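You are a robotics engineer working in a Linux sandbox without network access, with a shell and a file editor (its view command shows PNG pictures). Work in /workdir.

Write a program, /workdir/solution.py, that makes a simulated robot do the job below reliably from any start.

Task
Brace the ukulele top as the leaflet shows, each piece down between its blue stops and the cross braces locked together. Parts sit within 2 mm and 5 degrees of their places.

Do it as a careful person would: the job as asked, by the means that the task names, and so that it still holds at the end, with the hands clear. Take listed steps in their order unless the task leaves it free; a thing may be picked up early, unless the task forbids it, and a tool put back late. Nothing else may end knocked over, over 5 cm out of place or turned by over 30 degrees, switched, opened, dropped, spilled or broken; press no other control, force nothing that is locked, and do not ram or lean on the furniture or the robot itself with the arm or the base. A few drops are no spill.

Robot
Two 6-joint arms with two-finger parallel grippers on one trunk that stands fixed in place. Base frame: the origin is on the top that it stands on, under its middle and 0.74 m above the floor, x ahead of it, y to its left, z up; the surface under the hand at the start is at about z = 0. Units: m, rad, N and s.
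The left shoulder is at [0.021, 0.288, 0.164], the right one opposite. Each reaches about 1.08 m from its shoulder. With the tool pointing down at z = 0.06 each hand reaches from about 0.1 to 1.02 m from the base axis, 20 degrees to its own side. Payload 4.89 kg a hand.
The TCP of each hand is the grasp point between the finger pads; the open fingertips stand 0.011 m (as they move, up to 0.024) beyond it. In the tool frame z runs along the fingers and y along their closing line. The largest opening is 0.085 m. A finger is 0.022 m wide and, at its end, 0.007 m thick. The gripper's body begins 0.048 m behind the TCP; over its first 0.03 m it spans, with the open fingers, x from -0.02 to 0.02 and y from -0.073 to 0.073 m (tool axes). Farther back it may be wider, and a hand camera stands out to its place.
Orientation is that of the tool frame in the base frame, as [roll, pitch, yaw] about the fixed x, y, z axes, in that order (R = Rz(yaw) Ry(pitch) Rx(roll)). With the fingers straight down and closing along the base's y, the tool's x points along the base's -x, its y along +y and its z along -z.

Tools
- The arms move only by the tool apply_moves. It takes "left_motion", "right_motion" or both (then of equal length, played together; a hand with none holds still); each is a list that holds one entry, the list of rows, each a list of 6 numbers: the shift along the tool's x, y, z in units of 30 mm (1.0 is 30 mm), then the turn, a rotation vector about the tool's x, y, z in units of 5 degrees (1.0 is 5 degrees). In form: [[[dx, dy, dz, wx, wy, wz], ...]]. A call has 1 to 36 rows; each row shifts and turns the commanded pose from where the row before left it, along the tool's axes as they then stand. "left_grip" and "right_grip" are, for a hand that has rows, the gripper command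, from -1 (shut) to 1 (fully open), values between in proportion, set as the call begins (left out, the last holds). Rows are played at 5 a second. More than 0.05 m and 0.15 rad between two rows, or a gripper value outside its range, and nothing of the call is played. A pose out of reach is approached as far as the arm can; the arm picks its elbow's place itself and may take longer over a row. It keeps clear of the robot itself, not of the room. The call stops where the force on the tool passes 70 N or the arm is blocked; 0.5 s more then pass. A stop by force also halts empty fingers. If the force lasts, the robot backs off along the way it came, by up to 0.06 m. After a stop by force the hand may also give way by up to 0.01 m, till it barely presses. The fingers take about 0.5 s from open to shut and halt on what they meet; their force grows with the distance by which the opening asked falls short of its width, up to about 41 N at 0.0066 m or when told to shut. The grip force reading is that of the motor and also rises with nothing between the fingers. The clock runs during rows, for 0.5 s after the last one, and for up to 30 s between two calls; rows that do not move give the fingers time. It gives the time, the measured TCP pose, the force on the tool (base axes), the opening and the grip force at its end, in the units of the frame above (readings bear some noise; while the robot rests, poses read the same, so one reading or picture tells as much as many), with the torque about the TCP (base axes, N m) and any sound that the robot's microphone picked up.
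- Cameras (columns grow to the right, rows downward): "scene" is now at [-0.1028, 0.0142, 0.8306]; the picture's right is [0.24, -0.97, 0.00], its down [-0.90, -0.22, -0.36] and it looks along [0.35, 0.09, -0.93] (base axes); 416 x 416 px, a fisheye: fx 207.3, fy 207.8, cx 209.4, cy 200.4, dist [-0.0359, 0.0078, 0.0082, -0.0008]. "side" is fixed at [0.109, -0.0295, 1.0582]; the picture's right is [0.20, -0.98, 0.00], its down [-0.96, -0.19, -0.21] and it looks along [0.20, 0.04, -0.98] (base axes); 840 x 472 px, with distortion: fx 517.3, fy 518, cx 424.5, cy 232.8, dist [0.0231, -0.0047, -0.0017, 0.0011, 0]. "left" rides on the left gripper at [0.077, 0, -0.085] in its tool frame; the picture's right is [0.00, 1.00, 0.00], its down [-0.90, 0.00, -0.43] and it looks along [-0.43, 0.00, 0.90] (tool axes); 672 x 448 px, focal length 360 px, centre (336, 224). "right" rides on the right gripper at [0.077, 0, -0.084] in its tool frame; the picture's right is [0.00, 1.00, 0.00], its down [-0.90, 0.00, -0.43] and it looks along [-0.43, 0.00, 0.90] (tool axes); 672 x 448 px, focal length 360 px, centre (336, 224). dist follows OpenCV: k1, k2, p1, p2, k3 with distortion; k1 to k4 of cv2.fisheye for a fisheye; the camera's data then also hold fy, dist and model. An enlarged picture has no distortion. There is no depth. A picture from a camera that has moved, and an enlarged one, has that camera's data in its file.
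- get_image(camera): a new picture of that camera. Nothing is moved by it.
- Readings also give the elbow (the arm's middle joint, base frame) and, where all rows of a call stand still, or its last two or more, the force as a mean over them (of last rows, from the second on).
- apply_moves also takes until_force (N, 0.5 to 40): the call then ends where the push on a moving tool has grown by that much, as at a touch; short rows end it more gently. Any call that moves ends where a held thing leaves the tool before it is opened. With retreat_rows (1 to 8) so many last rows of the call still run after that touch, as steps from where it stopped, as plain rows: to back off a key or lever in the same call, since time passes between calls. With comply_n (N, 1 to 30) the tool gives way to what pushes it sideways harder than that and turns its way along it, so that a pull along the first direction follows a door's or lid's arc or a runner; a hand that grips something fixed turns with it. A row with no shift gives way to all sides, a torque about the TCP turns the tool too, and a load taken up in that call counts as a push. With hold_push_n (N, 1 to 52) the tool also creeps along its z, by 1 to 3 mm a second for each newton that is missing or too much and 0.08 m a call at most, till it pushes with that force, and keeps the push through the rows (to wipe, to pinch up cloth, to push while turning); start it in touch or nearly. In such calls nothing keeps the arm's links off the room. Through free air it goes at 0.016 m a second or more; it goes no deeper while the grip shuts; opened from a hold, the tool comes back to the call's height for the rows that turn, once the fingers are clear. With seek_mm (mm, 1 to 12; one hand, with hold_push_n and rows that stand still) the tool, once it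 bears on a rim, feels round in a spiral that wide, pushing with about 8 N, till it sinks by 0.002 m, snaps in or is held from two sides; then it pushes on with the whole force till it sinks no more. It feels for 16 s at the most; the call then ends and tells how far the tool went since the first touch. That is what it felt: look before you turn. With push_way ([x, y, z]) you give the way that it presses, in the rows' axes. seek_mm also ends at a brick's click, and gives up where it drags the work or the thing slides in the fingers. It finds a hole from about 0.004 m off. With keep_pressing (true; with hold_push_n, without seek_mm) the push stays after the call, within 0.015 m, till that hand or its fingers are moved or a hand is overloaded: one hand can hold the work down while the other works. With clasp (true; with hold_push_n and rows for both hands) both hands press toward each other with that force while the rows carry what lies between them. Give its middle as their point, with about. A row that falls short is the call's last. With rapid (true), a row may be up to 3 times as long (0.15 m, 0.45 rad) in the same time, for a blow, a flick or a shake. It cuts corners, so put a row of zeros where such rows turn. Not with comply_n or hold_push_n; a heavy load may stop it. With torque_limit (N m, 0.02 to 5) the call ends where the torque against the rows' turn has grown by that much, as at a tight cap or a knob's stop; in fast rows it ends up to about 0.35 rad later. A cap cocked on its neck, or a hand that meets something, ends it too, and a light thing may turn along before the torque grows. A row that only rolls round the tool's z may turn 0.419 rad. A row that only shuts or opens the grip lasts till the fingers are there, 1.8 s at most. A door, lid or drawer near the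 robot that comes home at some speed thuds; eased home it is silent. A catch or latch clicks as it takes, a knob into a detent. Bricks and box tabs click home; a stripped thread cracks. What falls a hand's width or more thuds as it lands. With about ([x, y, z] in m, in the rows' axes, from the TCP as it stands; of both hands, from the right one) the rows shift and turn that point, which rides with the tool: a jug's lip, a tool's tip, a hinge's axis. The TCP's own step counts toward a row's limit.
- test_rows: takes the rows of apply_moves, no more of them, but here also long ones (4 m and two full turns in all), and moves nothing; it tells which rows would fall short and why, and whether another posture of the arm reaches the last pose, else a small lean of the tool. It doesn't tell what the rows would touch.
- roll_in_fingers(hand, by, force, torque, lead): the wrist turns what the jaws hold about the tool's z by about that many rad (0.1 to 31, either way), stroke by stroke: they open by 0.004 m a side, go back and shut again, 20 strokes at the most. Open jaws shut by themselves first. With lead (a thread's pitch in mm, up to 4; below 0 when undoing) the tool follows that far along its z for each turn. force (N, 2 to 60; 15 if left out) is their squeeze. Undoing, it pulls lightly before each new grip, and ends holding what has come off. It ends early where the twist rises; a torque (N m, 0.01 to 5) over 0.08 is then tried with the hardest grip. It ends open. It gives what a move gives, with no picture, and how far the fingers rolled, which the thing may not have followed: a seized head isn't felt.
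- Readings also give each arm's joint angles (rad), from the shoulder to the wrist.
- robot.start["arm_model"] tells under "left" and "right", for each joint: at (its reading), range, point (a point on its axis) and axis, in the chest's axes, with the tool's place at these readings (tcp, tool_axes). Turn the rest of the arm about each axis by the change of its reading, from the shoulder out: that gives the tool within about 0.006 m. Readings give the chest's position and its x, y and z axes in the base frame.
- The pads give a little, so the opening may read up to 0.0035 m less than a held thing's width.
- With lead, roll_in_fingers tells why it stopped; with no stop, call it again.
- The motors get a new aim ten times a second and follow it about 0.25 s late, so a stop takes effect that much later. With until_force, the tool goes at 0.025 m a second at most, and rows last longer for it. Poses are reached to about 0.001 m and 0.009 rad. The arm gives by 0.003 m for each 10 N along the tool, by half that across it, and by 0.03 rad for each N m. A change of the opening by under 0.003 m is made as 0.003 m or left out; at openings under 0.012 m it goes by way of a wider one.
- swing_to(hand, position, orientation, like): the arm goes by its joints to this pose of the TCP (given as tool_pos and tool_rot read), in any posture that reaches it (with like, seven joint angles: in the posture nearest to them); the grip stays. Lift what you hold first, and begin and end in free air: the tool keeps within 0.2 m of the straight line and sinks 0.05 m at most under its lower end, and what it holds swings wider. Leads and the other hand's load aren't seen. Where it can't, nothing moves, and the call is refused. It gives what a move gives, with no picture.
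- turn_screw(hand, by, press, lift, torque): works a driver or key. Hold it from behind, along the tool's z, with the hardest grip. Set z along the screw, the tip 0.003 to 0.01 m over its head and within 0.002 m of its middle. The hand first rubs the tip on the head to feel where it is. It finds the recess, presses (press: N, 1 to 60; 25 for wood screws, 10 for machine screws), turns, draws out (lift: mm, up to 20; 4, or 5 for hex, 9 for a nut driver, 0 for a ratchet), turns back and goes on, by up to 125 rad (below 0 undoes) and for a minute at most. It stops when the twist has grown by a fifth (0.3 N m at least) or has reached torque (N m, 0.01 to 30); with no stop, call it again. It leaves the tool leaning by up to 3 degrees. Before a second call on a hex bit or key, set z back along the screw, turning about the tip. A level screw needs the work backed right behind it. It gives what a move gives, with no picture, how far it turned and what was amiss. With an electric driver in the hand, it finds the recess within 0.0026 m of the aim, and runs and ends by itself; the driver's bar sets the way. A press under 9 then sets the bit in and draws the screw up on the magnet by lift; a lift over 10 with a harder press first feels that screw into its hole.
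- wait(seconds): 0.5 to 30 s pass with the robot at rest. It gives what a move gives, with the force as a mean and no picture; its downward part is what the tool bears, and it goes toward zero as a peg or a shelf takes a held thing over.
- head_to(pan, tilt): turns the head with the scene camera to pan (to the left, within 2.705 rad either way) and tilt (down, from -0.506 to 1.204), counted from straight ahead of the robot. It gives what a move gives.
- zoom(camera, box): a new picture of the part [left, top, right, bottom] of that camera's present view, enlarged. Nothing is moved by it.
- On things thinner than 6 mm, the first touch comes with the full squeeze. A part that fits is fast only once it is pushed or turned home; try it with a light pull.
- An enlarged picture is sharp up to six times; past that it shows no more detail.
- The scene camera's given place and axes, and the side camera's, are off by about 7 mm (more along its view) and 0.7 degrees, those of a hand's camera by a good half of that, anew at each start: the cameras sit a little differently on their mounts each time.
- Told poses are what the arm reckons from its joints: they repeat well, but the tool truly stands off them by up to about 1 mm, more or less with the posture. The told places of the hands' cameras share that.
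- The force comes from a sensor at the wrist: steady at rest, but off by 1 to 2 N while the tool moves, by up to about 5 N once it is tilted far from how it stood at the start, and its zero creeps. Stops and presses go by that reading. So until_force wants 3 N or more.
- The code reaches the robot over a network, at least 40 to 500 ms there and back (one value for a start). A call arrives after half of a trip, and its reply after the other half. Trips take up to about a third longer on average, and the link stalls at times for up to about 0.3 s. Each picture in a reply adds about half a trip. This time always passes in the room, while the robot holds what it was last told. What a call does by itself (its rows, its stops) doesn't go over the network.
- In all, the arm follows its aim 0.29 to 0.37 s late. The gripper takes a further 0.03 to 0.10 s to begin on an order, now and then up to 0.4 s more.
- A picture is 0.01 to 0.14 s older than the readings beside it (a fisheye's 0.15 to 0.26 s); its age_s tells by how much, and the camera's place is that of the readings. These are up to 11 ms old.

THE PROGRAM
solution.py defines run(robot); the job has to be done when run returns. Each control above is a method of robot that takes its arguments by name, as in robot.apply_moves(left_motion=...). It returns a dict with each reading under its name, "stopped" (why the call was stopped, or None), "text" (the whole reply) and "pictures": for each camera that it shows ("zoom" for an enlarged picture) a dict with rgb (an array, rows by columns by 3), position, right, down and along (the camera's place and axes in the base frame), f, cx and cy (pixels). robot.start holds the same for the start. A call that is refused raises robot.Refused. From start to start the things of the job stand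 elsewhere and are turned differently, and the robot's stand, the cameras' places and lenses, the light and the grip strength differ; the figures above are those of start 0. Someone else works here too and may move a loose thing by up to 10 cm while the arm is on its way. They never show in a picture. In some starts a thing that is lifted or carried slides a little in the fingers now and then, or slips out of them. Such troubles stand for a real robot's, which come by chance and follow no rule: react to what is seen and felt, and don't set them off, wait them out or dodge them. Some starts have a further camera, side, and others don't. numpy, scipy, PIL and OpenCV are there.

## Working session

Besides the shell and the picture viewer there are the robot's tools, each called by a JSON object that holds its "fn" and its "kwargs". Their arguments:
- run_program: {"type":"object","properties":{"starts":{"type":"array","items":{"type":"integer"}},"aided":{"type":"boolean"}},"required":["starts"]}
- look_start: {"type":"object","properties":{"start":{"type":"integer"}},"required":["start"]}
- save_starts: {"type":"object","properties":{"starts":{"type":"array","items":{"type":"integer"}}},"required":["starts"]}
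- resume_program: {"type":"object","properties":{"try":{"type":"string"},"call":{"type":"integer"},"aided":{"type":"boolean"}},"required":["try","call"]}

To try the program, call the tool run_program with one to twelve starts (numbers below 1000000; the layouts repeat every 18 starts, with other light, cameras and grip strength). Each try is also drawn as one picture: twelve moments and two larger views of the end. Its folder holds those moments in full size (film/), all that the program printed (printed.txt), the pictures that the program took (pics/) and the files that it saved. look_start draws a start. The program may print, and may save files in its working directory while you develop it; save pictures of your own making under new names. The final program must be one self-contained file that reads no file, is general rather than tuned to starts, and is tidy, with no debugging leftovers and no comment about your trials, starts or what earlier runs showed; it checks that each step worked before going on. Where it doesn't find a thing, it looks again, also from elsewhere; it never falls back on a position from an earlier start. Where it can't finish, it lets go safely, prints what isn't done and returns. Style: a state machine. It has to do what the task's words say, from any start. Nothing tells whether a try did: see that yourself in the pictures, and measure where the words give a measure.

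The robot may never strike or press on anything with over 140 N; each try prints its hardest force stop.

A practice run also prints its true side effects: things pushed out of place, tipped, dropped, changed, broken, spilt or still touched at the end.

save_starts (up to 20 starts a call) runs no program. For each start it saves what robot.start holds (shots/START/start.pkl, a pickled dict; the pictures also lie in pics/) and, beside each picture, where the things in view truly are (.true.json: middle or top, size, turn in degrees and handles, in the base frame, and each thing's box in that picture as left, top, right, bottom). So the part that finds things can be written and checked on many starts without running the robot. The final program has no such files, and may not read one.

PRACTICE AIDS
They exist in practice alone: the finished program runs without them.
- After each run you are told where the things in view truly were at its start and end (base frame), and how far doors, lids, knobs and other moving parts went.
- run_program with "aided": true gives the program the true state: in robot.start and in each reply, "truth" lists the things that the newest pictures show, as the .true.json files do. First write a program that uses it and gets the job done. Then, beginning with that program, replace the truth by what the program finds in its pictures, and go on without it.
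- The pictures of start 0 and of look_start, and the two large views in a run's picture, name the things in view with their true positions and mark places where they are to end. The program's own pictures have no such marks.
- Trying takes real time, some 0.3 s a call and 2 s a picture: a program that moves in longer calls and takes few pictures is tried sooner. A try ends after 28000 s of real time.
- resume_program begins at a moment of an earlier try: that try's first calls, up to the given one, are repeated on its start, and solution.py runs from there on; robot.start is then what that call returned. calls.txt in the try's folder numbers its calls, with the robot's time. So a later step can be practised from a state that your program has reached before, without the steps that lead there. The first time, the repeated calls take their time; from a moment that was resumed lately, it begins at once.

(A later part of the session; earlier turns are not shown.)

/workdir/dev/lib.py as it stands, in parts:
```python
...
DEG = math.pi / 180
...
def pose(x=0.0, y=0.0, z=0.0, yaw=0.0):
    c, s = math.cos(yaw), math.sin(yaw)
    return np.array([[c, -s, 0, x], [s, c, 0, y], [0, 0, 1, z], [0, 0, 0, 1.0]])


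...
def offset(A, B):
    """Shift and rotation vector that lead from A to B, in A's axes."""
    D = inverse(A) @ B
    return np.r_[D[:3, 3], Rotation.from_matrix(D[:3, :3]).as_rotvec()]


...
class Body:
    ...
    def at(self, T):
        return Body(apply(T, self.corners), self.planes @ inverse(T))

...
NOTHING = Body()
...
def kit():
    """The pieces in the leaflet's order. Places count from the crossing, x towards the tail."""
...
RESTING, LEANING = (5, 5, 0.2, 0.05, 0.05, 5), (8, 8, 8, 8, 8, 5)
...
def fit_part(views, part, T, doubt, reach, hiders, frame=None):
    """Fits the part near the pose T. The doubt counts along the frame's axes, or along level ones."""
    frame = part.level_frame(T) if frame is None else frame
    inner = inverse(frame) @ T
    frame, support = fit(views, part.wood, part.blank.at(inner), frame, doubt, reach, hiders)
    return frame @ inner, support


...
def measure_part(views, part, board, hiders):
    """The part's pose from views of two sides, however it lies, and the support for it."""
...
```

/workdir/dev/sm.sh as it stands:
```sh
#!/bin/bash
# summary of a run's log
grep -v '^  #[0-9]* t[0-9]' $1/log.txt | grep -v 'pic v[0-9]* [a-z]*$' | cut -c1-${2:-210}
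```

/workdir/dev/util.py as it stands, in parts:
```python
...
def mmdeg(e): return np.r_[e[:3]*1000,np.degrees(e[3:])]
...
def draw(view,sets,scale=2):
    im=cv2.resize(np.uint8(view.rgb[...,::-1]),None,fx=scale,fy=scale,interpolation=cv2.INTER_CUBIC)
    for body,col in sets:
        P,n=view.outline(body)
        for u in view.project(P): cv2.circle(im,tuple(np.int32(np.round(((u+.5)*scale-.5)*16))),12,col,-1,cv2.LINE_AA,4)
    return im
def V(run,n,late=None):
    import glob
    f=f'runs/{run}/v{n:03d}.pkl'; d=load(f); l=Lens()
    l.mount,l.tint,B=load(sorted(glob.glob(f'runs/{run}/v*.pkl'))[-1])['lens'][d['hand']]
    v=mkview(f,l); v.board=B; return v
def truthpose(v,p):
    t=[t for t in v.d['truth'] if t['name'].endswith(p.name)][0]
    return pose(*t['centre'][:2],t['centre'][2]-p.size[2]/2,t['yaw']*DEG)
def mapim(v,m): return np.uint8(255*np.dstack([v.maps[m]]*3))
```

{"fn": "run_program", "kwargs": {"starts": [0,2,4,5,6,7], "aided": true}}

```text
start 0: the program ran to its end; ended at 651 s after 299 calls; force stops 0; side effects: none; picture: runs/019_start0/film.png
truly, at the start (base frame, m): lower cross brace middle [0.279, -0.179, 0.008], turned -3.0 degrees; upper cross brace middle [0.25, -0.283, 0.008], turned -17.0 degrees; straight brace middle [0.514, -0.248, 0.008], turned -68.0 degrees; bridge plate middle [0.327, 0.303, 0.012], turned -84.0 degrees; ukulele neck block middle [0.226, 0.274, 0.026], turned 115.0 degrees; ukulele end block middle [0.417, 0.282, 0.029], turned -70.0 degrees; leaflet middle [0.582, 0.081, 0.133], turned -88.0 degrees; bridge plate rest middle [0.327, 0.303, 0.005], turned -84.0 degrees; wing nut middle [0.368, -0.39, 0.009], turned -54.0 degrees; wing nut middle [0.318, -0.39, 0.009], turned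 -66.0 degrees
truly, at the end (base frame, m): lower cross brace middle [0.334, 0.0, 0.029], turned -45.0 degrees; upper cross brace middle [0.301, 0.0, 0.029], turned -135.0 degrees; straight brace middle [0.318, 0.118, 0.028], turned 0.0 degrees; bridge plate middle [0.318, -0.058, 0.023], turned 0.0 degrees; ukulele neck block middle [0.318, 0.16, 0.047], turned 0.0 degrees; ukulele end block middle [0.318, -0.126, 0.05], turned 0.0 degrees; leaflet middle [0.397, 0.72, 0.133], turned -90.0 degrees; drilled fretboard middle [0.478, -0.62, 0.015], turned -90.0 degrees; truss rod middle [0.415, -0.62, 0.017], turned -90.0 degrees; fretboard rest middle [0.453, -0.62, 0.006], turned -90.0 degrees; wing nut middle [0.368, -0.39, 0.009], turned -54.0 degrees; wing nut middle [0.318, -0.39, 0.009], turned -66.0 degrees; wing nut middle [0.268, -0.39, 0.009], turned -78.0 degrees; bridge plate rest middle [0.327, 0.303, 0.005], turned -84.0 degrees; scrap tray middle [0.203, 0.47, 0.015], turned -90.0 degrees; leaflet middle [0.642, -0.78, 0.133], turned -90.0 degrees
upper cross brace, seat: stopped in row 9 (right hand): the held thing left the tool; the commanded pose is now the measured one
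The top is braced.

start 2: the program ran to its end; ended at 602 s after 260 calls; force stops 0; side effects: none; picture: runs/019_start2/film.png
truly, at the start (base frame, m): lower cross brace middle [0.202, -0.083, 0.008], turned -17.0 degrees; upper cross brace middle [0.256, -0.165, 0.008], turned -17.0 degrees; straight brace middle [0.383, -0.142, 0.008], turned -81.0 degrees; bridge plate middle [0.38, 0.383, 0.012], turned -108.0 degrees; ukulele neck block middle [0.262, 0.446, 0.026], turned 69.0 degrees; ukulele end block middle [0.499, 0.358, 0.029], turned -129.0 degrees; bridge plate rest middle [0.38, 0.383, 0.005], turned -108.0 degrees; leaflet middle [0.601, 0.089, 0.133], turned -93.0 degrees; wing nut middle [0.368, -0.29, 0.009], turned -54.0 degrees; wing nut middle [0.318, -0.29, 0.009], turned -66.0 degrees; leaflet middle [0.397, 0.82, 0.133], turned -90.0 degrees; scrap tray middle [0.203, 0.57, 0.015], turned -90.0 degrees; wing nut middle [0.268, -0.29, 0.009], turned -78.0 degrees
truly, at the end (base frame, m): lower cross brace middle [0.334, 0.099, 0.029], turned -45.0 degrees; upper cross brace middle [0.302, 0.099, 0.029], turned -135.0 degrees; straight brace middle [0.318, 0.218, 0.028], turned 0.0 degrees; bridge plate middle [0.318, 0.042, 0.023], turned -180.0 degrees; ukulele neck block middle [0.318, 0.26, 0.047], turned 0.0 degrees; ukulele end block middle [0.318, -0.026, 0.05], turned -180.0 degrees; truss rod middle [0.415, -0.52, 0.017], turned -90.0 degrees; drilled fretboard middle [0.478, -0.52, 0.015], turned -90.0 degrees; fretboard rest middle [0.453, -0.52, 0.006], turned -90.0 degrees; leaflet middle [0.642, -0.68, 0.133], turned -90.0 degrees; bridge plate rest middle [0.38, 0.383, 0.005], turned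 -108.0 degrees; wing nut middle [0.368, -0.29, 0.009], turned -54.0 degrees; leaflet middle [0.397, 0.82, 0.133], turned -90.0 degrees; wing nut middle [0.318, -0.29, 0.009], turned -66.0 degrees; scrap tray middle [0.203, 0.57, 0.015], turned -90.0 degrees; wing nut middle [0.268, -0.29, 0.009], turned -78.0 degrees
The top is braced.

start 4: the program ran to its end; ended at 429 s after 240 calls; force stops 0; side effects: none; picture: runs/019_start4/film.png
truly, at the start (base frame, m): lower cross brace middle [0.396, -0.147, 0.008], turned 10.0 degrees; upper cross brace middle [0.287, -0.204, 0.008], turned 1.0 degrees; straight brace middle [0.607, -0.201, 0.008], turned -16.0 degrees; bridge plate middle [0.314, 0.307, 0.012], turned -103.0 degrees; ukulele neck block middle [0.226, 0.319, 0.026], turned 18.0 degrees; ukulele end block middle [0.51, 0.319, 0.029], turned -105.0 degrees; leaflet middle [0.672, 0.169, 0.133], turned -96.0 degrees; wing nut middle [0.418, -0.34, 0.009], turned -54.0 degrees; wing nut middle [0.368, -0.34, 0.009], turned -66.0 degrees; wing nut middle [0.318, -0.34, 0.009], turned -78.0 degrees
truly, at the end (base frame, m): lower cross brace middle [0.396, -0.147, 0.008], turned 10.0 degrees; upper cross brace middle [0.287, -0.204, 0.008], turned 1.0 degrees; straight brace middle [0.607, -0.201, 0.008], turned -16.0 degrees; bridge plate middle [0.315, 0.211, 0.023], turned -87.0 degrees; ukulele neck block middle [0.226, 0.319, 0.026], turned 18.0 degrees; ukulele end block middle [0.51, 0.319, 0.029], turned -105.0 degrees; truss rod middle [0.465, -0.57, 0.017], turned -90.0 degrees; drilled fretboard middle [0.528, -0.57, 0.015], turned -90.0 degrees; fretboard rest middle [0.503, -0.57, 0.006], turned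 -90.0 degrees; leaflet middle [0.447, 0.77, 0.133], turned -90.0 degrees; wing nut middle [0.418, -0.34, 0.009], turned -54.0 degrees; wing nut middle [0.368, -0.34, 0.009], turned -66.0 degrees; wing nut middle [0.318, -0.34, 0.009], turned -78.0 degrees; bridge plate rest middle [0.314, 0.307, 0.005], turned -103.0 degrees; wing nut middle [0.268, -0.34, 0.009], turned -90.0 degrees; leaflet middle [0.692, -0.73, 0.133], turned -90.0 degrees
bridge plate, seat: stopped in row 12 (left hand): the held thing left the tool; the commanded pose is now the measured one
bridge plate, decide: there is no room to take hold of it
bridge plate, study: it is not where it was seen
bridge plate, study: it is not where it was seen
bridge plate, decide: there is no room to take hold of it
bridge plate, study: it is not where it was seen
bridge plate, study: it is not where it was seen
bridge plate, study: it is not where it was seen
bridge plate, study: it is not where it was seen
bridge plate, study: it is not where it was seen
bridge plate, study: it is not where it was seen
bridge plate, study: it is not where it was seen
bridge plate, study: it is not where it was seen
bridge plate, study: it is not where it was seen
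Not in place: bridge plate, lower cross brace, upper cross brace, straight brace, end block, neck block

start 5: the program ran to its end; ended at 699 s after 277 calls; force stops 0; side effects: none; picture: runs/019_start5/film.png
truly, at the start (base frame, m): lower cross brace middle [0.315, -0.138, 0.008], turned 3.0 degrees; upper cross brace middle [0.377, -0.242, 0.008], turned -25.0 degrees; straight brace middle [0.538, -0.175, 0.008], turned 57.0 degrees; bridge plate middle [0.39, 0.313, 0.012], turned -74.0 degrees; ukulele neck block middle [0.116, 0.153, 0.026], turned 120.0 degrees; ukulele end block middle [0.442, 0.333, 0.029], turned -87.0 degrees; leaflet middle [0.667, 0.125, 0.133], turned -95.0 degrees; wing nut middle [0.418, -0.34, 0.009], turned -54.0 degrees; bridge plate rest middle [0.39, 0.313, 0.005], turned -74.0 degrees; wing nut middle [0.368, -0.34, 0.009], turned -66.0 degrees; drilled fretboard middle [0.528, -0.57, 0.015], turned -90.0 degrees; wing nut middle [0.318, -0.34, 0.009], turned -78.0 degrees; fretboard rest middle [0.503, -0.57, 0.006], turned -90.0 degrees; truss rod middle [0.465, -0.57, 0.017], turned -90.0 degrees
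truly, at the end (base frame, m): lower cross brace middle [0.384, 0.049, 0.029], turned -45.0 degrees; upper cross brace middle [0.351, 0.049, 0.029], turned -135.0 degrees; straight brace middle [0.368, 0.168, 0.028], turned 0.0 degrees; bridge plate middle [0.368, -0.008, 0.023], turned 180.0 degrees; ukulele neck block middle [0.368, 0.21, 0.047], turned -180.0 degrees; ukulele end block middle [0.368, -0.076, 0.05], turned -180.0 degrees; truss rod middle [0.465, -0.57, 0.017], turned -90.0 degrees; drilled fretboard middle [0.528, -0.57, 0.015], turned -90.0 degrees; fretboard rest middle [0.503, -0.57, 0.006], turned -90.0 degrees; leaflet middle [0.447, 0.77, 0.133], turned -90.0 degrees; wing nut middle [0.418, -0.34, 0.009], turned -54.0 degrees; wing nut middle [0.368, -0.34, 0.009], turned -66.0 degrees; scrap tray middle [0.253, 0.52, 0.015], turned -90.0 degrees; bridge plate rest middle [0.39, 0.313, 0.005], turned -74.0 degrees; wing nut middle [0.318, -0.34, 0.009], turned -78.0 degrees; wing nut middle [0.268, -0.34, 0.009], turned -90.0 degrees
bridge plate, pick: the fingers met something
The top is braced.

start 6: the program ran to its end; ended at 685 s after 287 calls; force stops 0; side effects: none; picture: runs/019_start6/film.png
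truly, at the start (base frame, m): lower cross brace middle [0.306, -0.157, 0.008], turned -6.0 degrees; upper cross brace middle [0.395, -0.22, 0.008], turned -16.0 degrees; straight brace middle [0.534, -0.115, 0.008], turned -91.0 degrees; bridge plate middle [0.366, 0.324, 0.012], turned -96.0 degrees; ukulele neck block middle [0.502, 0.29, 0.026], turned 167.0 degrees; ukulele end block middle [0.419, 0.328, 0.029], turned -83.0 degrees; leaflet middle [0.686, 0.084, 0.133], turned -91.0 degrees; bridge plate rest middle [0.366, 0.324, 0.005], turned -96.0 degrees; wing nut middle [0.418, -0.34, 0.009], turned -54.0 degrees; wing nut middle [0.368, -0.34, 0.009], turned -66.0 degrees; wing nut middle [0.318, -0.34, 0.009], turned -78.0 degrees
truly, at the end (base frame, m): lower cross brace middle [0.384, 0.05, 0.029], turned -45.0 degrees; upper cross brace middle [0.352, 0.05, 0.029], turned -135.0 degrees; straight brace middle [0.368, 0.168, 0.028], turned 180.0 degrees; bridge plate middle [0.368, -0.008, 0.023], turned 180.0 degrees; ukulele neck block middle [0.368, 0.21, 0.047], turned -180.0 degrees; ukulele end block middle [0.368, -0.076, 0.05], turned -180.0 degrees; truss rod middle [0.465, -0.57, 0.017], turned -90.0 degrees; drilled fretboard middle [0.528, -0.57, 0.015], turned -90.0 degrees; fretboard rest middle [0.503, -0.57, 0.006], turned -90.0 degrees; leaflet middle [0.447, 0.77, 0.133], turned -90.0 degrees; wing nut middle [0.418, -0.34, 0.009], turned -54.0 degrees; wing nut middle [0.368, -0.34, 0.009], turned -66.0 degrees; scrap tray middle [0.253, 0.52, 0.015], turned -90.0 degrees; bridge plate rest middle [0.366, 0.324, 0.005], turned -96.0 degrees; wing nut middle [0.318, -0.34, 0.009], turned -78.0 degrees; wing nut middle [0.268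, -0.34, 0.009], turned -90.0 degrees
straight brace, pick: the fingers met something
The top is braced.

start 7: the program ran to its end; ended at 626 s after 262 calls; force stops 0; side effects: none; picture: runs/019_start7/film.png
truly, at the start (base frame, m): lower cross brace middle [0.357, -0.187, 0.008], turned -7.0 degrees; upper cross brace middle [0.348, -0.252, 0.008], turned -2.0 degrees; straight brace middle [0.6, -0.268, 0.008], turned 120.0 degrees; bridge plate middle [0.313, 0.297, 0.012], turned -68.0 degrees; ukulele neck block middle [0.247, 0.249, 0.026], turned -58.0 degrees; ukulele end block middle [0.424, 0.253, 0.029], turned -97.0 degrees; leaflet middle [0.66, 0.028, 0.133], turned -96.0 degrees; wing nut middle [0.418, -0.39, 0.009], turned -54.0 degrees; wing nut middle [0.368, -0.39, 0.009], turned -66.0 degrees; bridge plate rest middle [0.313, 0.297, 0.005], turned -68.0 degrees; wing nut middle [0.318, -0.39, 0.009], turned -78.0 degrees; wing nut middle [0.268, -0.39, 0.009], turned -90.0 degrees; drilled fretboard middle [0.528, -0.62, 0.015], turned -90.0 degrees
truly, at the end (base frame, m): lower cross brace middle [0.384, 0.0, 0.029], turned -45.0 degrees; upper cross brace middle [0.351, 0.0, 0.029], turned -135.0 degrees; straight brace middle [0.368, 0.118, 0.028], turned 180.0 degrees; bridge plate middle [0.368, -0.058, 0.023], turned 0.0 degrees; ukulele neck block middle [0.368, 0.16, 0.047], turned 0.0 degrees; ukulele end block middle [0.368, -0.126, 0.05], turned 180.0 degrees; leaflet middle [0.447, 0.72, 0.133], turned -90.0 degrees; truss rod middle [0.465, -0.62, 0.017], turned -90.0 degrees; wing nut middle [0.418, -0.39, 0.009], turned -54.0 degrees; drilled fretboard middle [0.528, -0.62, 0.015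], turned -90.0 degrees; wing nut middle [0.368, -0.39, 0.009], turned -66.0 degrees; fretboard rest middle [0.503, -0.62, 0.006], turned -90.0 degrees; wing nut middle [0.318, -0.39, 0.009], turned -78.0 degrees; scrap tray middle [0.253, 0.47, 0.015], turned -90.0 degrees; wing nut middle [0.268, -0.39, 0.009], turned -90.0 degrees; bridge plate rest middle [0.313, 0.297, 0.005], turned -68.0 degrees
The top is braced.
```

```bash
cd /workdir && dev/sm.sh runs/019_start4 150 | sed -n '/== recover/,$p' | grep -v "== choose\|== recover\|== search\|== study" | head -22; grep -h -B9 "met something" runs/019_start[56]/log.txt | cut -c1-170; grep -h "FORCE" runs/019*/log.txt; grep -h "touch upper" runs/019*/log.txt
```

```text
  #48 pic v014 left | bridg ([0.315, 0.211, 0.023], -87.0, 0)
   sight bridge plate [318.1 212.5 9.0 93.1]^0
   measure bridge plate ([317.5 211.2 20.6 93.1]^0 0.95)
== decide bridge plate t106 call54 cpu13
!! SETBACK bridge plate decide there is no room to take hold of it
   sight bridge plate [315.5 211.4 20.8 93.3]^0
   measure bridge plate ([313.8 210.2 20.7 93.1]^0 0.50)
!! SETBACK bridge plate study it is not where it was seen
   sight bridge plate [315.4 211.1 20.8 93.0]^0
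   measure bridge plate ([314.0 211.4 20.8 93.1]^0 0.54)
!! SETBACK bridge plate study it is not where it was seen
   sight bridge plate [318.1 211.5 12.1 93.7]^2
   measure bridge plate ([317.4 211.0 20.6 93.0]^0 0.98)
== decide bridge plate t161 call82 cpu17
!! SETBACK bridge plate decide there is no room to take hold of it
   sight bridge plate [321.2 212.3 0.0 93.2]^0
   measure bridge plate ([321.2 211.7 20.8 -175.4]^0 0.01)
!! SETBACK bridge plate study it is not where it was seen
   sight bridge plate [317.8 211.5 10.9 92.5]^2
   measure bridge plate ([313.8 211.6 20.8 93.1]^0 0.51)
!! SETBACK bridge plate study it is not where it was seen
   sight bridge plate None
   measure bridge plate ([388.1 313.9 7.5 105.7]^14 0.88)
== decide bridge plate t89 call35 cpu12
   plan (0.75 left [0.0 0.0 24.8 0.0]^180 24.00 left [0.0 0.0 24.8 0.0]^180 None [74.0 0.0 0.0 -90.0]^0)
== pick bridge plate t89 call35 cpu13
  #38 t102 l [361.4 303.7 119.5 105.8] e[-0.5 -0.6 -0.8 0.1 0.1 -0.1] F[-1.0 1.2 -0.4] M[-1.5 -1.4 -0.3] w36.4 g0 
  #39 pic v012 left
    fit rosewood [-2.0 -2.1 0.0 0.0 0.0 1.0] 0.94
  #40 t105 l [377.3 307.7 64.5 106.6] e[0.3 -0.0 -0.1 -0.1 0.3 0.1] F[-1.3 0.7 -0.5] M[-0.7 -1.8 -0.1] w36.4 g0 
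  #41 t108 l [384.8 309.6 35.9 106.6] e[-0.6 0.6 -4.3 -0.2 -0.2 -0.1] F[-1.3 0.8 0.9] M[-1.2 -1.5 -0.1] w36.4 g0 row 9 (left hand): the force on the tool changed 
!! SETBACK bridge plate pick the fingers met something
--
   measure straight brace ([533.9 -112.9 -0.1 89.3]^0 1.00)
== decide straight brace t436 call179 cpu30
   plan (0.71 right [0.0 0.0 27.0 180.0]^180 8.00 right [0.0 0.0 27.0 180.0]^180 None [-102.0 0.0 0.0 90.0]^0)
== pick straight brace t436 call179 cpu31
  #181 t443 r [533.6 -112.9 116.9 -90.4] e[0.0 0.3 -0.1 -0.1 0.2 -0.3] F[0.7 0.2 0.5] M[0.0 1.1 0.0] w20.0 g0 
  #182 pic v046 right
    fit spruce [-1.9 -0.7 0.0 -0.0 -0.0 -0.0] 1.00
  #183 t445 r [534.7 -115.1 69.2 -90.9] e[0.4 -0.1 -0.3 -0.1 0.1 0.1] F[0.7 -0.1 0.2] M[0.5 0.9 -0.2] w20.0 g0 
  #184 t448 r [535.2 -115.1 38.2 -90.9] e[0.4 -0.6 -11.3 -0.0 0.2 0.1] F[0.4 0.2 1.5] M[0.3 0.2 0.0] w20.0 g0 row 10 (right hand): the force on the tool change
!! SETBACK straight brace pick the fingers met something
   touch upper cross brace True [-0.4 0.2 -1.2] yaw -0.2
   touch upper cross brace True [-0.1 0.2 -0.2] yaw -0.2
   touch upper cross brace True [-0.5 0.7 0.2] yaw 0.0
   touch upper cross brace True [-0.6 0.1 5.7] yaw -0.2
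   touch upper cross brace True [0.4 0.5 7.8] yaw -0.2
   touch upper cross brace True [0.2 -0.5 2.1] yaw -0.2
   touch upper cross brace True [-0.7 0.2 7.2] yaw -0.0
   touch upper cross brace True [-0.0 -0.1 0.3] yaw -0.0
```

```bash
cd /workdir && cat > dev/q12.py <<'EOF'
from util import *
p=kit()[0]
ims=[]
for run,ns in (('019_start4',(14,15,16)),('019_start4',(18,19)),('019_start6',(46,))):
    for n in ns:
        v=V(run,n); q=p if run[-1]=='4' else kit()[3]
        T=truthpose(v,q) if any(t['name']==q.name for t in v.d['truth']) else None
        ims.append(np.vstack([draw(v,[(q.blank.at(T),(0,255,0))] if T is not None and 0 else [],1),mapim(v,q.wood)]))
cv2.imwrite('view/a.png',cv2.resize(np.vstack([np.hstack(ims[:3]),np.hstack(ims[3:])]),None,fx=.6,fy=.6,interpolation=cv2.INTER_AREA))
EOF
python3 dev/q12.py; grep -h -B3 "measure bridge plate (\[388" runs/019_start5/log.txt | cut -c1-100
```

```text
  #32 pic v010 left
  #34 t89 l [602.3 334.6 327.9 -73.5] e[0.2 -0.3 2.1 -0.3 0.4 0.1] F[-0.8 -0.4 0.1] M[0.4 -1.0 -0.2]
  #35 pic v011 left
   measure bridge plate ([388.1 313.9 7.5 105.7]^14 0.88)
```

View /workdir/view/a.png

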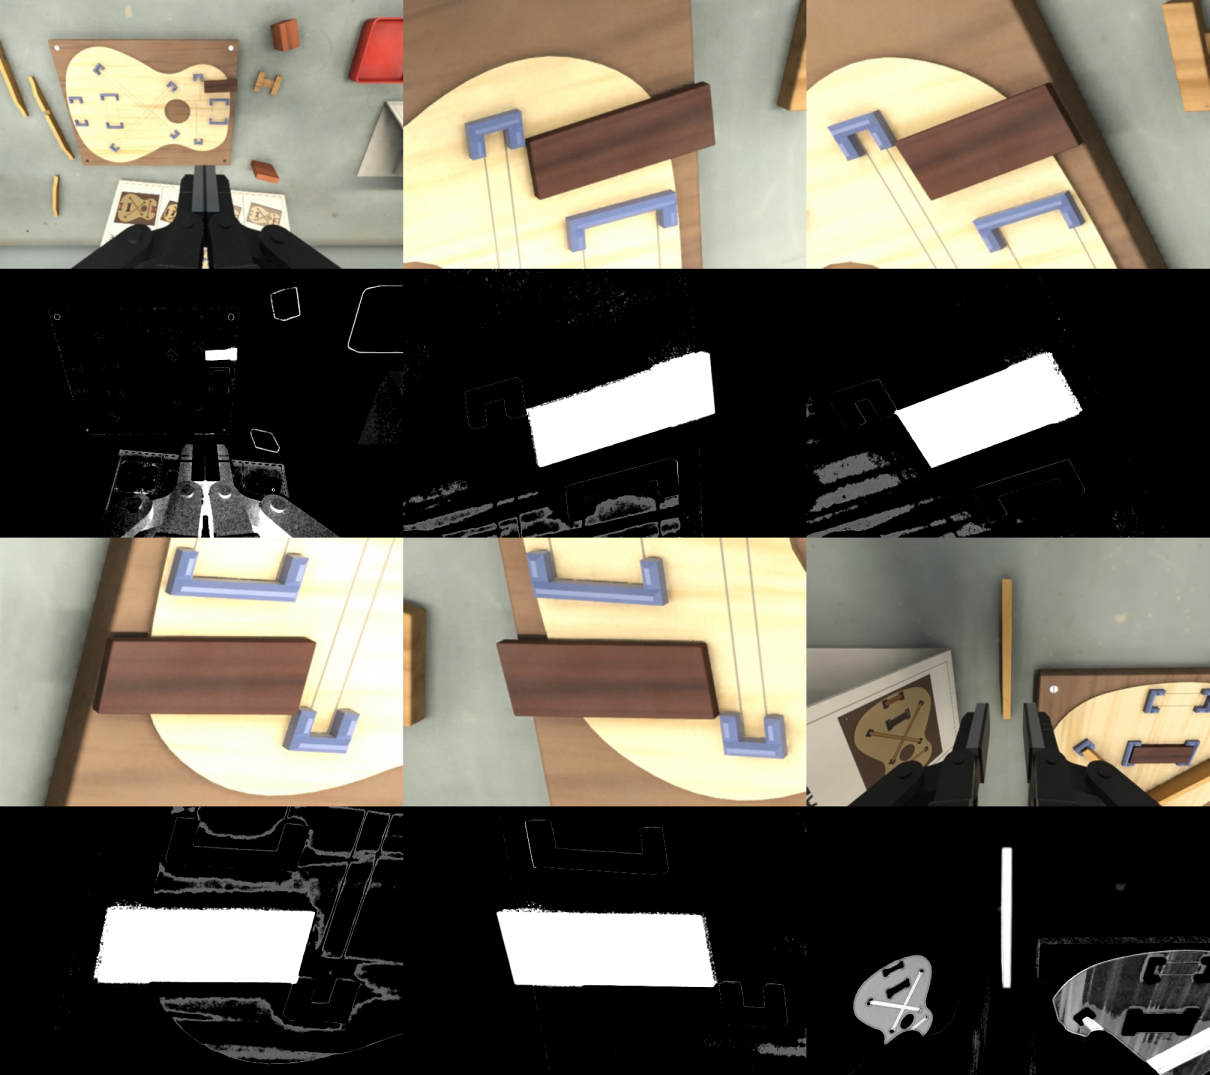

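```bash
cd /workdir && grep -A12 "met something" runs/019_start6/log.txt | cut -c1-170 | grep -v "^==" | head -8; cat > dev/q13.py <<'EOF'
import util; from util import *
import lib
p=kit()[0]; stops=sum((q.stops for q in kit()),NOTHING)
cases=[('019_start4',(18,19),pose(.315,.211,.0208,93*DEG)),('019_start5',(10,11),pose(.390,.313,.009,106*DEG)),('017_start3',(16,17),pose(.373,.319,.009,102*DEG))]
ims=[]
for run,ns,T0 in cases:
    vs=[V(run,n) for n in ns]; vs[1].lens=vs[0].lens; hid=stops.at(vs[0].board)
    row=[]
    for v in vs:
        T,s=fit_part([v],p,T0,RESTING,0.006,hid); T,s=fit_part([v],p,T,RESTING,0.003,hid); print(run,'single',mmdeg(offset(T0,T)),round(s,2)); row.append(draw(v,[(p.blank.at(T),(0,255,0))],1))
    ims.append(np.vstack(row))
    for sw in (0.15,0.3,0.5):
        lib.SWAY=sw*DEG; p.at=T0
        T,s=fit_part(vs,p,T0,RESTING,0.004,hid); T2,s2=measure_part(vs,p,vs[0].board,hid)
        print('  ',sw,mmdeg(offset(T0,T)),round(s,2),mmdeg(offset(T0,T2)),round(s2,2))
cv2.imwrite('view/a.png',cv2.resize(np.hstack(ims),None,fx=.65,fy=.65,interpolation=cv2.INTER_AREA))
EOF
python3 dev/q13.py
```

```text
!! SETBACK straight brace pick the fingers met something
  #185 t451 r [534.6 -115.0 107.9 -90.9] e[0.1 0.6 0.3 -0.1 -0.1 -0.0] F[0.9 0.1 0.1] M[0.2 1.2 -0.3] w20.0 g0 
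  #187 t457 r [493.5 -115.6 359.5 -179.7] e[1.1 -0.9 0.5 -0.1 -0.4 -0.3] F[0.6 -0.1 0.0] M[0.3 0.7 -0.1] w20.0 g0 
  #188 pic v047 right | strai ([0.549, -0.166, 0.008], -92.0, 0)
   sight straight brace [549.6 -165.9 -0.0 88.0]^0
  #190 t465 r [339.9 -123.3 331.0 -112.3] e[-0.6 0.4 -1.0 0.0 0.0 0.2] F[0.7 -0.1 -0.2] M[0.4 1.0 -0.3] w20.0 g0 
  #191 pic v048 right
  #193 t469 r [627.7 -240.9 328.6 -112.3] e[0.1 -0.5 1.4 -0.3 -0.0 0.2] F[0.4 -0.1 0.0] M[0.1 0.5 -0.3] w20.0 g0 
019_start4 single [-1.05  0.17 -0.2  -0.   -0.02 -0.01] 0.79
019_start4 single [-0.6   0.65 -0.1  -0.    0.    0.21] 0.0
   0.15 [-0.78  1.24 -0.1  -0.   -0.01  0.06] 0.5 [-0.78  1.26 -0.1  -0.   -0.01  0.06] 0.5
   0.3 [-0.7   3.3  -0.09 -0.    0.    0.02] 0.73 [-0.72  3.5  -0.09 -0.    0.    0.02] 0.72
   0.5 [-1.01  5.1  -0.06 -0.    0.01 -0.01] 0.8 [  0.41   6.11 -13.65  -9.1   -0.51  -0.26] 0.38
019_start5 single [ 1.96  0.59 -0.17  0.01  0.01  0.2 ] 1.0
019_start5 single [ 0.01  1.5  -0.17 -0.01  0.01  0.42] 0.78
   0.15 [ 1.77  1.29 -0.11  0.    0.    0.35] 0.89 [  1.4    1.58  -1.46 -13.97  -1.07  -0.49] 0.88
   0.3 [ 2.66  1.27 -0.08  0.   -0.    0.34] 0.89 [  1.84   2.01  -4.76 -13.24  -0.7   -0.25] 0.97
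   0.5 [ 3.08  1.25 -0.06  0.   -0.    0.34] 0.88 [  0.82   2.77  -6.96 -12.85  -0.47  -0.11] 0.97
017_start3 single [-0.35  1.85 -0.08 -0.01  0.    0.52] 0.68
017_start3 single [ 1.37  1.3  -0.21  0.01  0.02  0.29] 1.0
   0.15 [ 1.09  1.81 -0.09  0.    0.    0.47] 0.85 [  0.94   2.01  -1.27 -13.43  -1.53  -0.6 ] 0.85
   0.3 [ 2.18  1.82 -0.07  0.    0.    0.47] 0.85 [  1.31   2.34  -4.07 -12.7   -1.15  -0.35] 0.88
   0.5 [ 3.01  1.88 -0.06  0.   -0.    0.47] 0.85 [  0.45   2.87  -6.05 -12.34  -0.93  -0.2 ] 0.93
```

View /workdir/view/a.png

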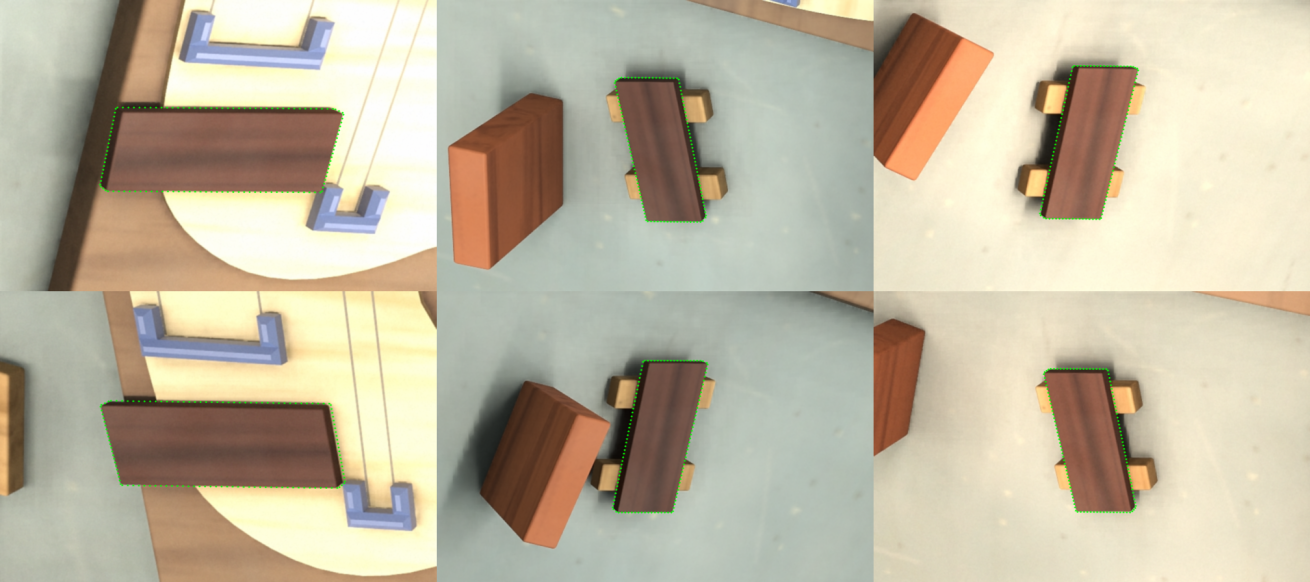

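```bash
cd /workdir && ls . src dev && wc -l src/* && cat src/00_head.py src/10_geometry.py src/15_solid.py src/20_gripper.py
```

```text
.:
dev
pics
runs
shots
solution.py
src
start0
view

dev:
arm0.py
base.py
colstat.py
ed.py
ev.sh
fit1.py
lay.py
lib.py
log.py
mk.py
pk2png.py
proto.py
q1.py
q10.py
q11.py
q12.py
q13.py
q2.py
q3.py
q4.py
q5.py
q6.py
q7.py
q8.py
q9.py
sm.sh
src_015
src_old
t1.py
t2.py
t3.py
t4.py
t5.py
t6.py
t7.py
tile.py
trace.py
util.py
x1.py
x2.py
x3.py
x4.py
x5.py
x6.py
x7.py

src:
00_head.py
10_geometry.py
15_solid.py
20_gripper.py
25_work.py
30_vision.py
35_find.py
40_arm.py
50_plan.py
60_job.py
   23 src/00_head.py
   80 src/10_geometry.py
   67 src/15_solid.py
   28 src/20_gripper.py
  116 src/25_work.py
  178 src/30_vision.py
  167 src/35_find.py
  218 src/40_arm.py
  163 src/50_plan.py
  382 src/60_job.py
 1422 total
"""Braces the ukulele top: bridge plate, both cross braces, straight brace and the two blocks.

The hand cameras find the board and the pieces by fitting their outlines. A state machine
(`Job`) then takes one piece after the other, lines it up with its blue stops, seats it and
checks it by eye and by touch. A piece that is moved or lost is looked for again.
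Lengths are in metres and angles in radians unless millimetres or degrees are named.
"""

import collections
import functools
import itertools
import math

import cv2
import numpy as np
from numpy.linalg import norm
from scipy.spatial import ConvexHull
from scipy.spatial.transform import Rotation

MM = 0.001
DEG = math.pi / 180


# ---------------------------------------------------------------- poses

def pose(x=0.0, y=0.0, z=0.0, yaw=0.0):
    c, s = math.cos(yaw), math.sin(yaw)
    return np.array([[c, -s, 0, x], [s, c, 0, y], [0, 0, 1, z], [0, 0, 0, 1.0]])


def twist(x=0.0, y=0.0, z=0.0, rx=0.0, ry=0.0, rz=0.0):
    """The pose made of a shift and a rotation vector."""
    T = pose(x, y, z)
    T[:3, :3] = cv2.Rodrigues(np.array([rx, ry, rz], float))[0]
    return T


def spanned(x, y):
    """The rotation that has these x and y axes."""
    T = pose()
    T[:3, :3] = Rotation.from_matrix(np.stack([x, y, np.cross(x, y)], 1)).as_matrix()
    return T


def inverse(T):
    back = pose(*-T[:3, 3] @ T[:3, :3])
    back[:3, :3] = T[:3, :3].T
    return back


def offset(A, B):
    """Shift and rotation vector that lead from A to B, in A's axes."""
    D = inverse(A) @ B
    return np.r_[D[:3, 3], Rotation.from_matrix(D[:3, :3]).as_rotvec()]


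def apply(T, points):
    return points @ T[:3, :3].T + T[:3, 3]


def heading(T):
    return math.atan2(T[1, 0], T[0, 0])


def wrap(angle):
    return (angle + math.pi) % (2 * math.pi) - math.pi


def raised(T, by):
    return pose(z=by) @ T


def at_height(T, z):
    return raised(T, z - T[2, 3])


def apart(A, B):
    return float(norm(A[:3, 3] - B[:3, 3]))


def hanging(x, y, z, towards):
    """A tool pose with the fingers down and the camera on the side `towards`."""
    return pose(x, y, z, towards) @ np.diag([1.0, -1.0, -1.0, 1.0])


def plumb(T):
    return hanging(*T[:3, 3], heading(T))


def backed(T, by):
    """The tool pose drawn back along the fingers."""
    return T @ pose(z=-by)


AXES = np.vstack([np.eye(3), -np.eye(3)])
RIGHT_ANGLES = [spanned(x, y).round() for x in AXES for y in AXES if x @ y == 0]


def squared(T):
    """The turn by right angles that comes nearest to the pose's."""
    return max(RIGHT_ANGLES, key=lambda R: np.trace(R.T @ T))


# ---------------------------------------------------------------- bodies

class Body:
    """A set of convex solids, each given by sixteen corners and ten planes, which may repeat."""

    def __init__(self, corners=np.zeros((0, 16, 3)), planes=np.zeros((0, 10, 4))):
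        self.corners, self.planes = corners, planes

    def __add__(self, other):
        return Body(np.vstack([self.corners, other.corners]), np.vstack([self.planes, other.planes]))

    @property
    def points(self):
        return self.corners.reshape(-1, 3)

    def at(self, T):
        return Body(apply(T, self.corners), self.planes @ inverse(T))

    def heights(self, points):
        """How far the points lie above each plane of each solid."""
        return np.tensordot(points, self.planes[..., :3], (-1, -1)) + self.planes[..., 3]

    def clearance(self, other):
        """A lower bound on the distance to the other body; negative where the two overlap."""
        mine = self.heights(other.corners).min(1).max(-1)
        theirs = other.heights(self.corners).min(1).max(-1)
        return np.maximum(mine.T, theirs).min(initial=1.0)

    def hides(self, eye, points, margin):
        """Which of the points the body, grown by the margin, hides from the eye."""
        a, b = self.heights(eye) - margin, self.heights(points) - margin
        t = a / np.where(a == b, 1e-12, a - b)
        enter = np.where(a >= b, t, 0).max(-1)
        leave = np.where(a < b, t, 1).min(-1)
        return (np.maximum(enter, 0) < np.minimum(leave, 1)).any(-1)


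NOTHING = Body()


def hull(corners):
    """The solid round these corners, which are given in millimetres."""
    corners = MM * np.array(corners, float)
    planes = np.unique(ConvexHull(corners).equations.round(7), axis=0)
    return Body(np.resize(corners, (1, 16, 3)), np.resize(planes, (1, 10, 4)))


def loft(*layers):
    """The solid through two or three level rectangles (z, x0, x1, y0, y1)."""
    return hull([(x, y, z) for z, x0, x1, y0, y1 in layers for x in (x0, x1) for y in (y0, y1)])


def pillar(rx, ry, z0, z1):
    """An eight-sided prism round an ellipse with these radii."""
    return hull([(sx * rx * a, sy * ry * b, z) for sx in (1, -1) for sy in (1, -1)
                 for a, b in ((1, 0.45), (0.45, 1)) for z in (z0, z1)])


def box(x0, x1, y0, y1, z0, z1):
    return loft((z0, x0, x1, y0, y1), (z1, x0, x1, y0, y1))


def pair(body):
    """The body and its copy half a turn round."""
    return body + body.at(pose(yaw=math.pi))


# ---------------------------------------------------------------- the gripper

WIDE_OPEN = 0.085
PICK_PLAY, RELEASE_PLAY = 0.012, 0.008      # how much wider than a piece the fingers open
PALM = (pillar(38, 45, -160, -48) + pillar(46, 46, -300, -150)
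        + box(38, 103, -35, 35, -120, -66) + box(-63, -30, -30, 30, -115, -72))


def tip(opening):
    """How far the fingertips stand beyond the TCP at this opening."""
    return 0.92 * math.sqrt(0.05715 ** 2 - (opening / 2 - 0.0049) ** 2) - 0.0286


@functools.lru_cache(None)
def fingers(opening):
    """Both fingers with their links, in the tool frame."""
    end, y = tip(opening) / MM, opening / MM / 2
    return pair(box(-11, 11, y, y + 7, end - 6, end) + box(-11, 11, y, y + 13.5, end - 38, end - 6)
                + loft((end - 36, -15, 15, y + 2, y + 20), (end - 43, -20, 20, y + 2, y + 33), (-70, -20, 20, 5, 73)))


@functools.lru_cache(None)
def hand_room(width, play):
    """The room that the hand needs to come in along its fingers and shut on this width."""
    opened = fingers(width + play)
    return PALM + fingers(width) + opened + opened.at(pose(z=-0.025))
```

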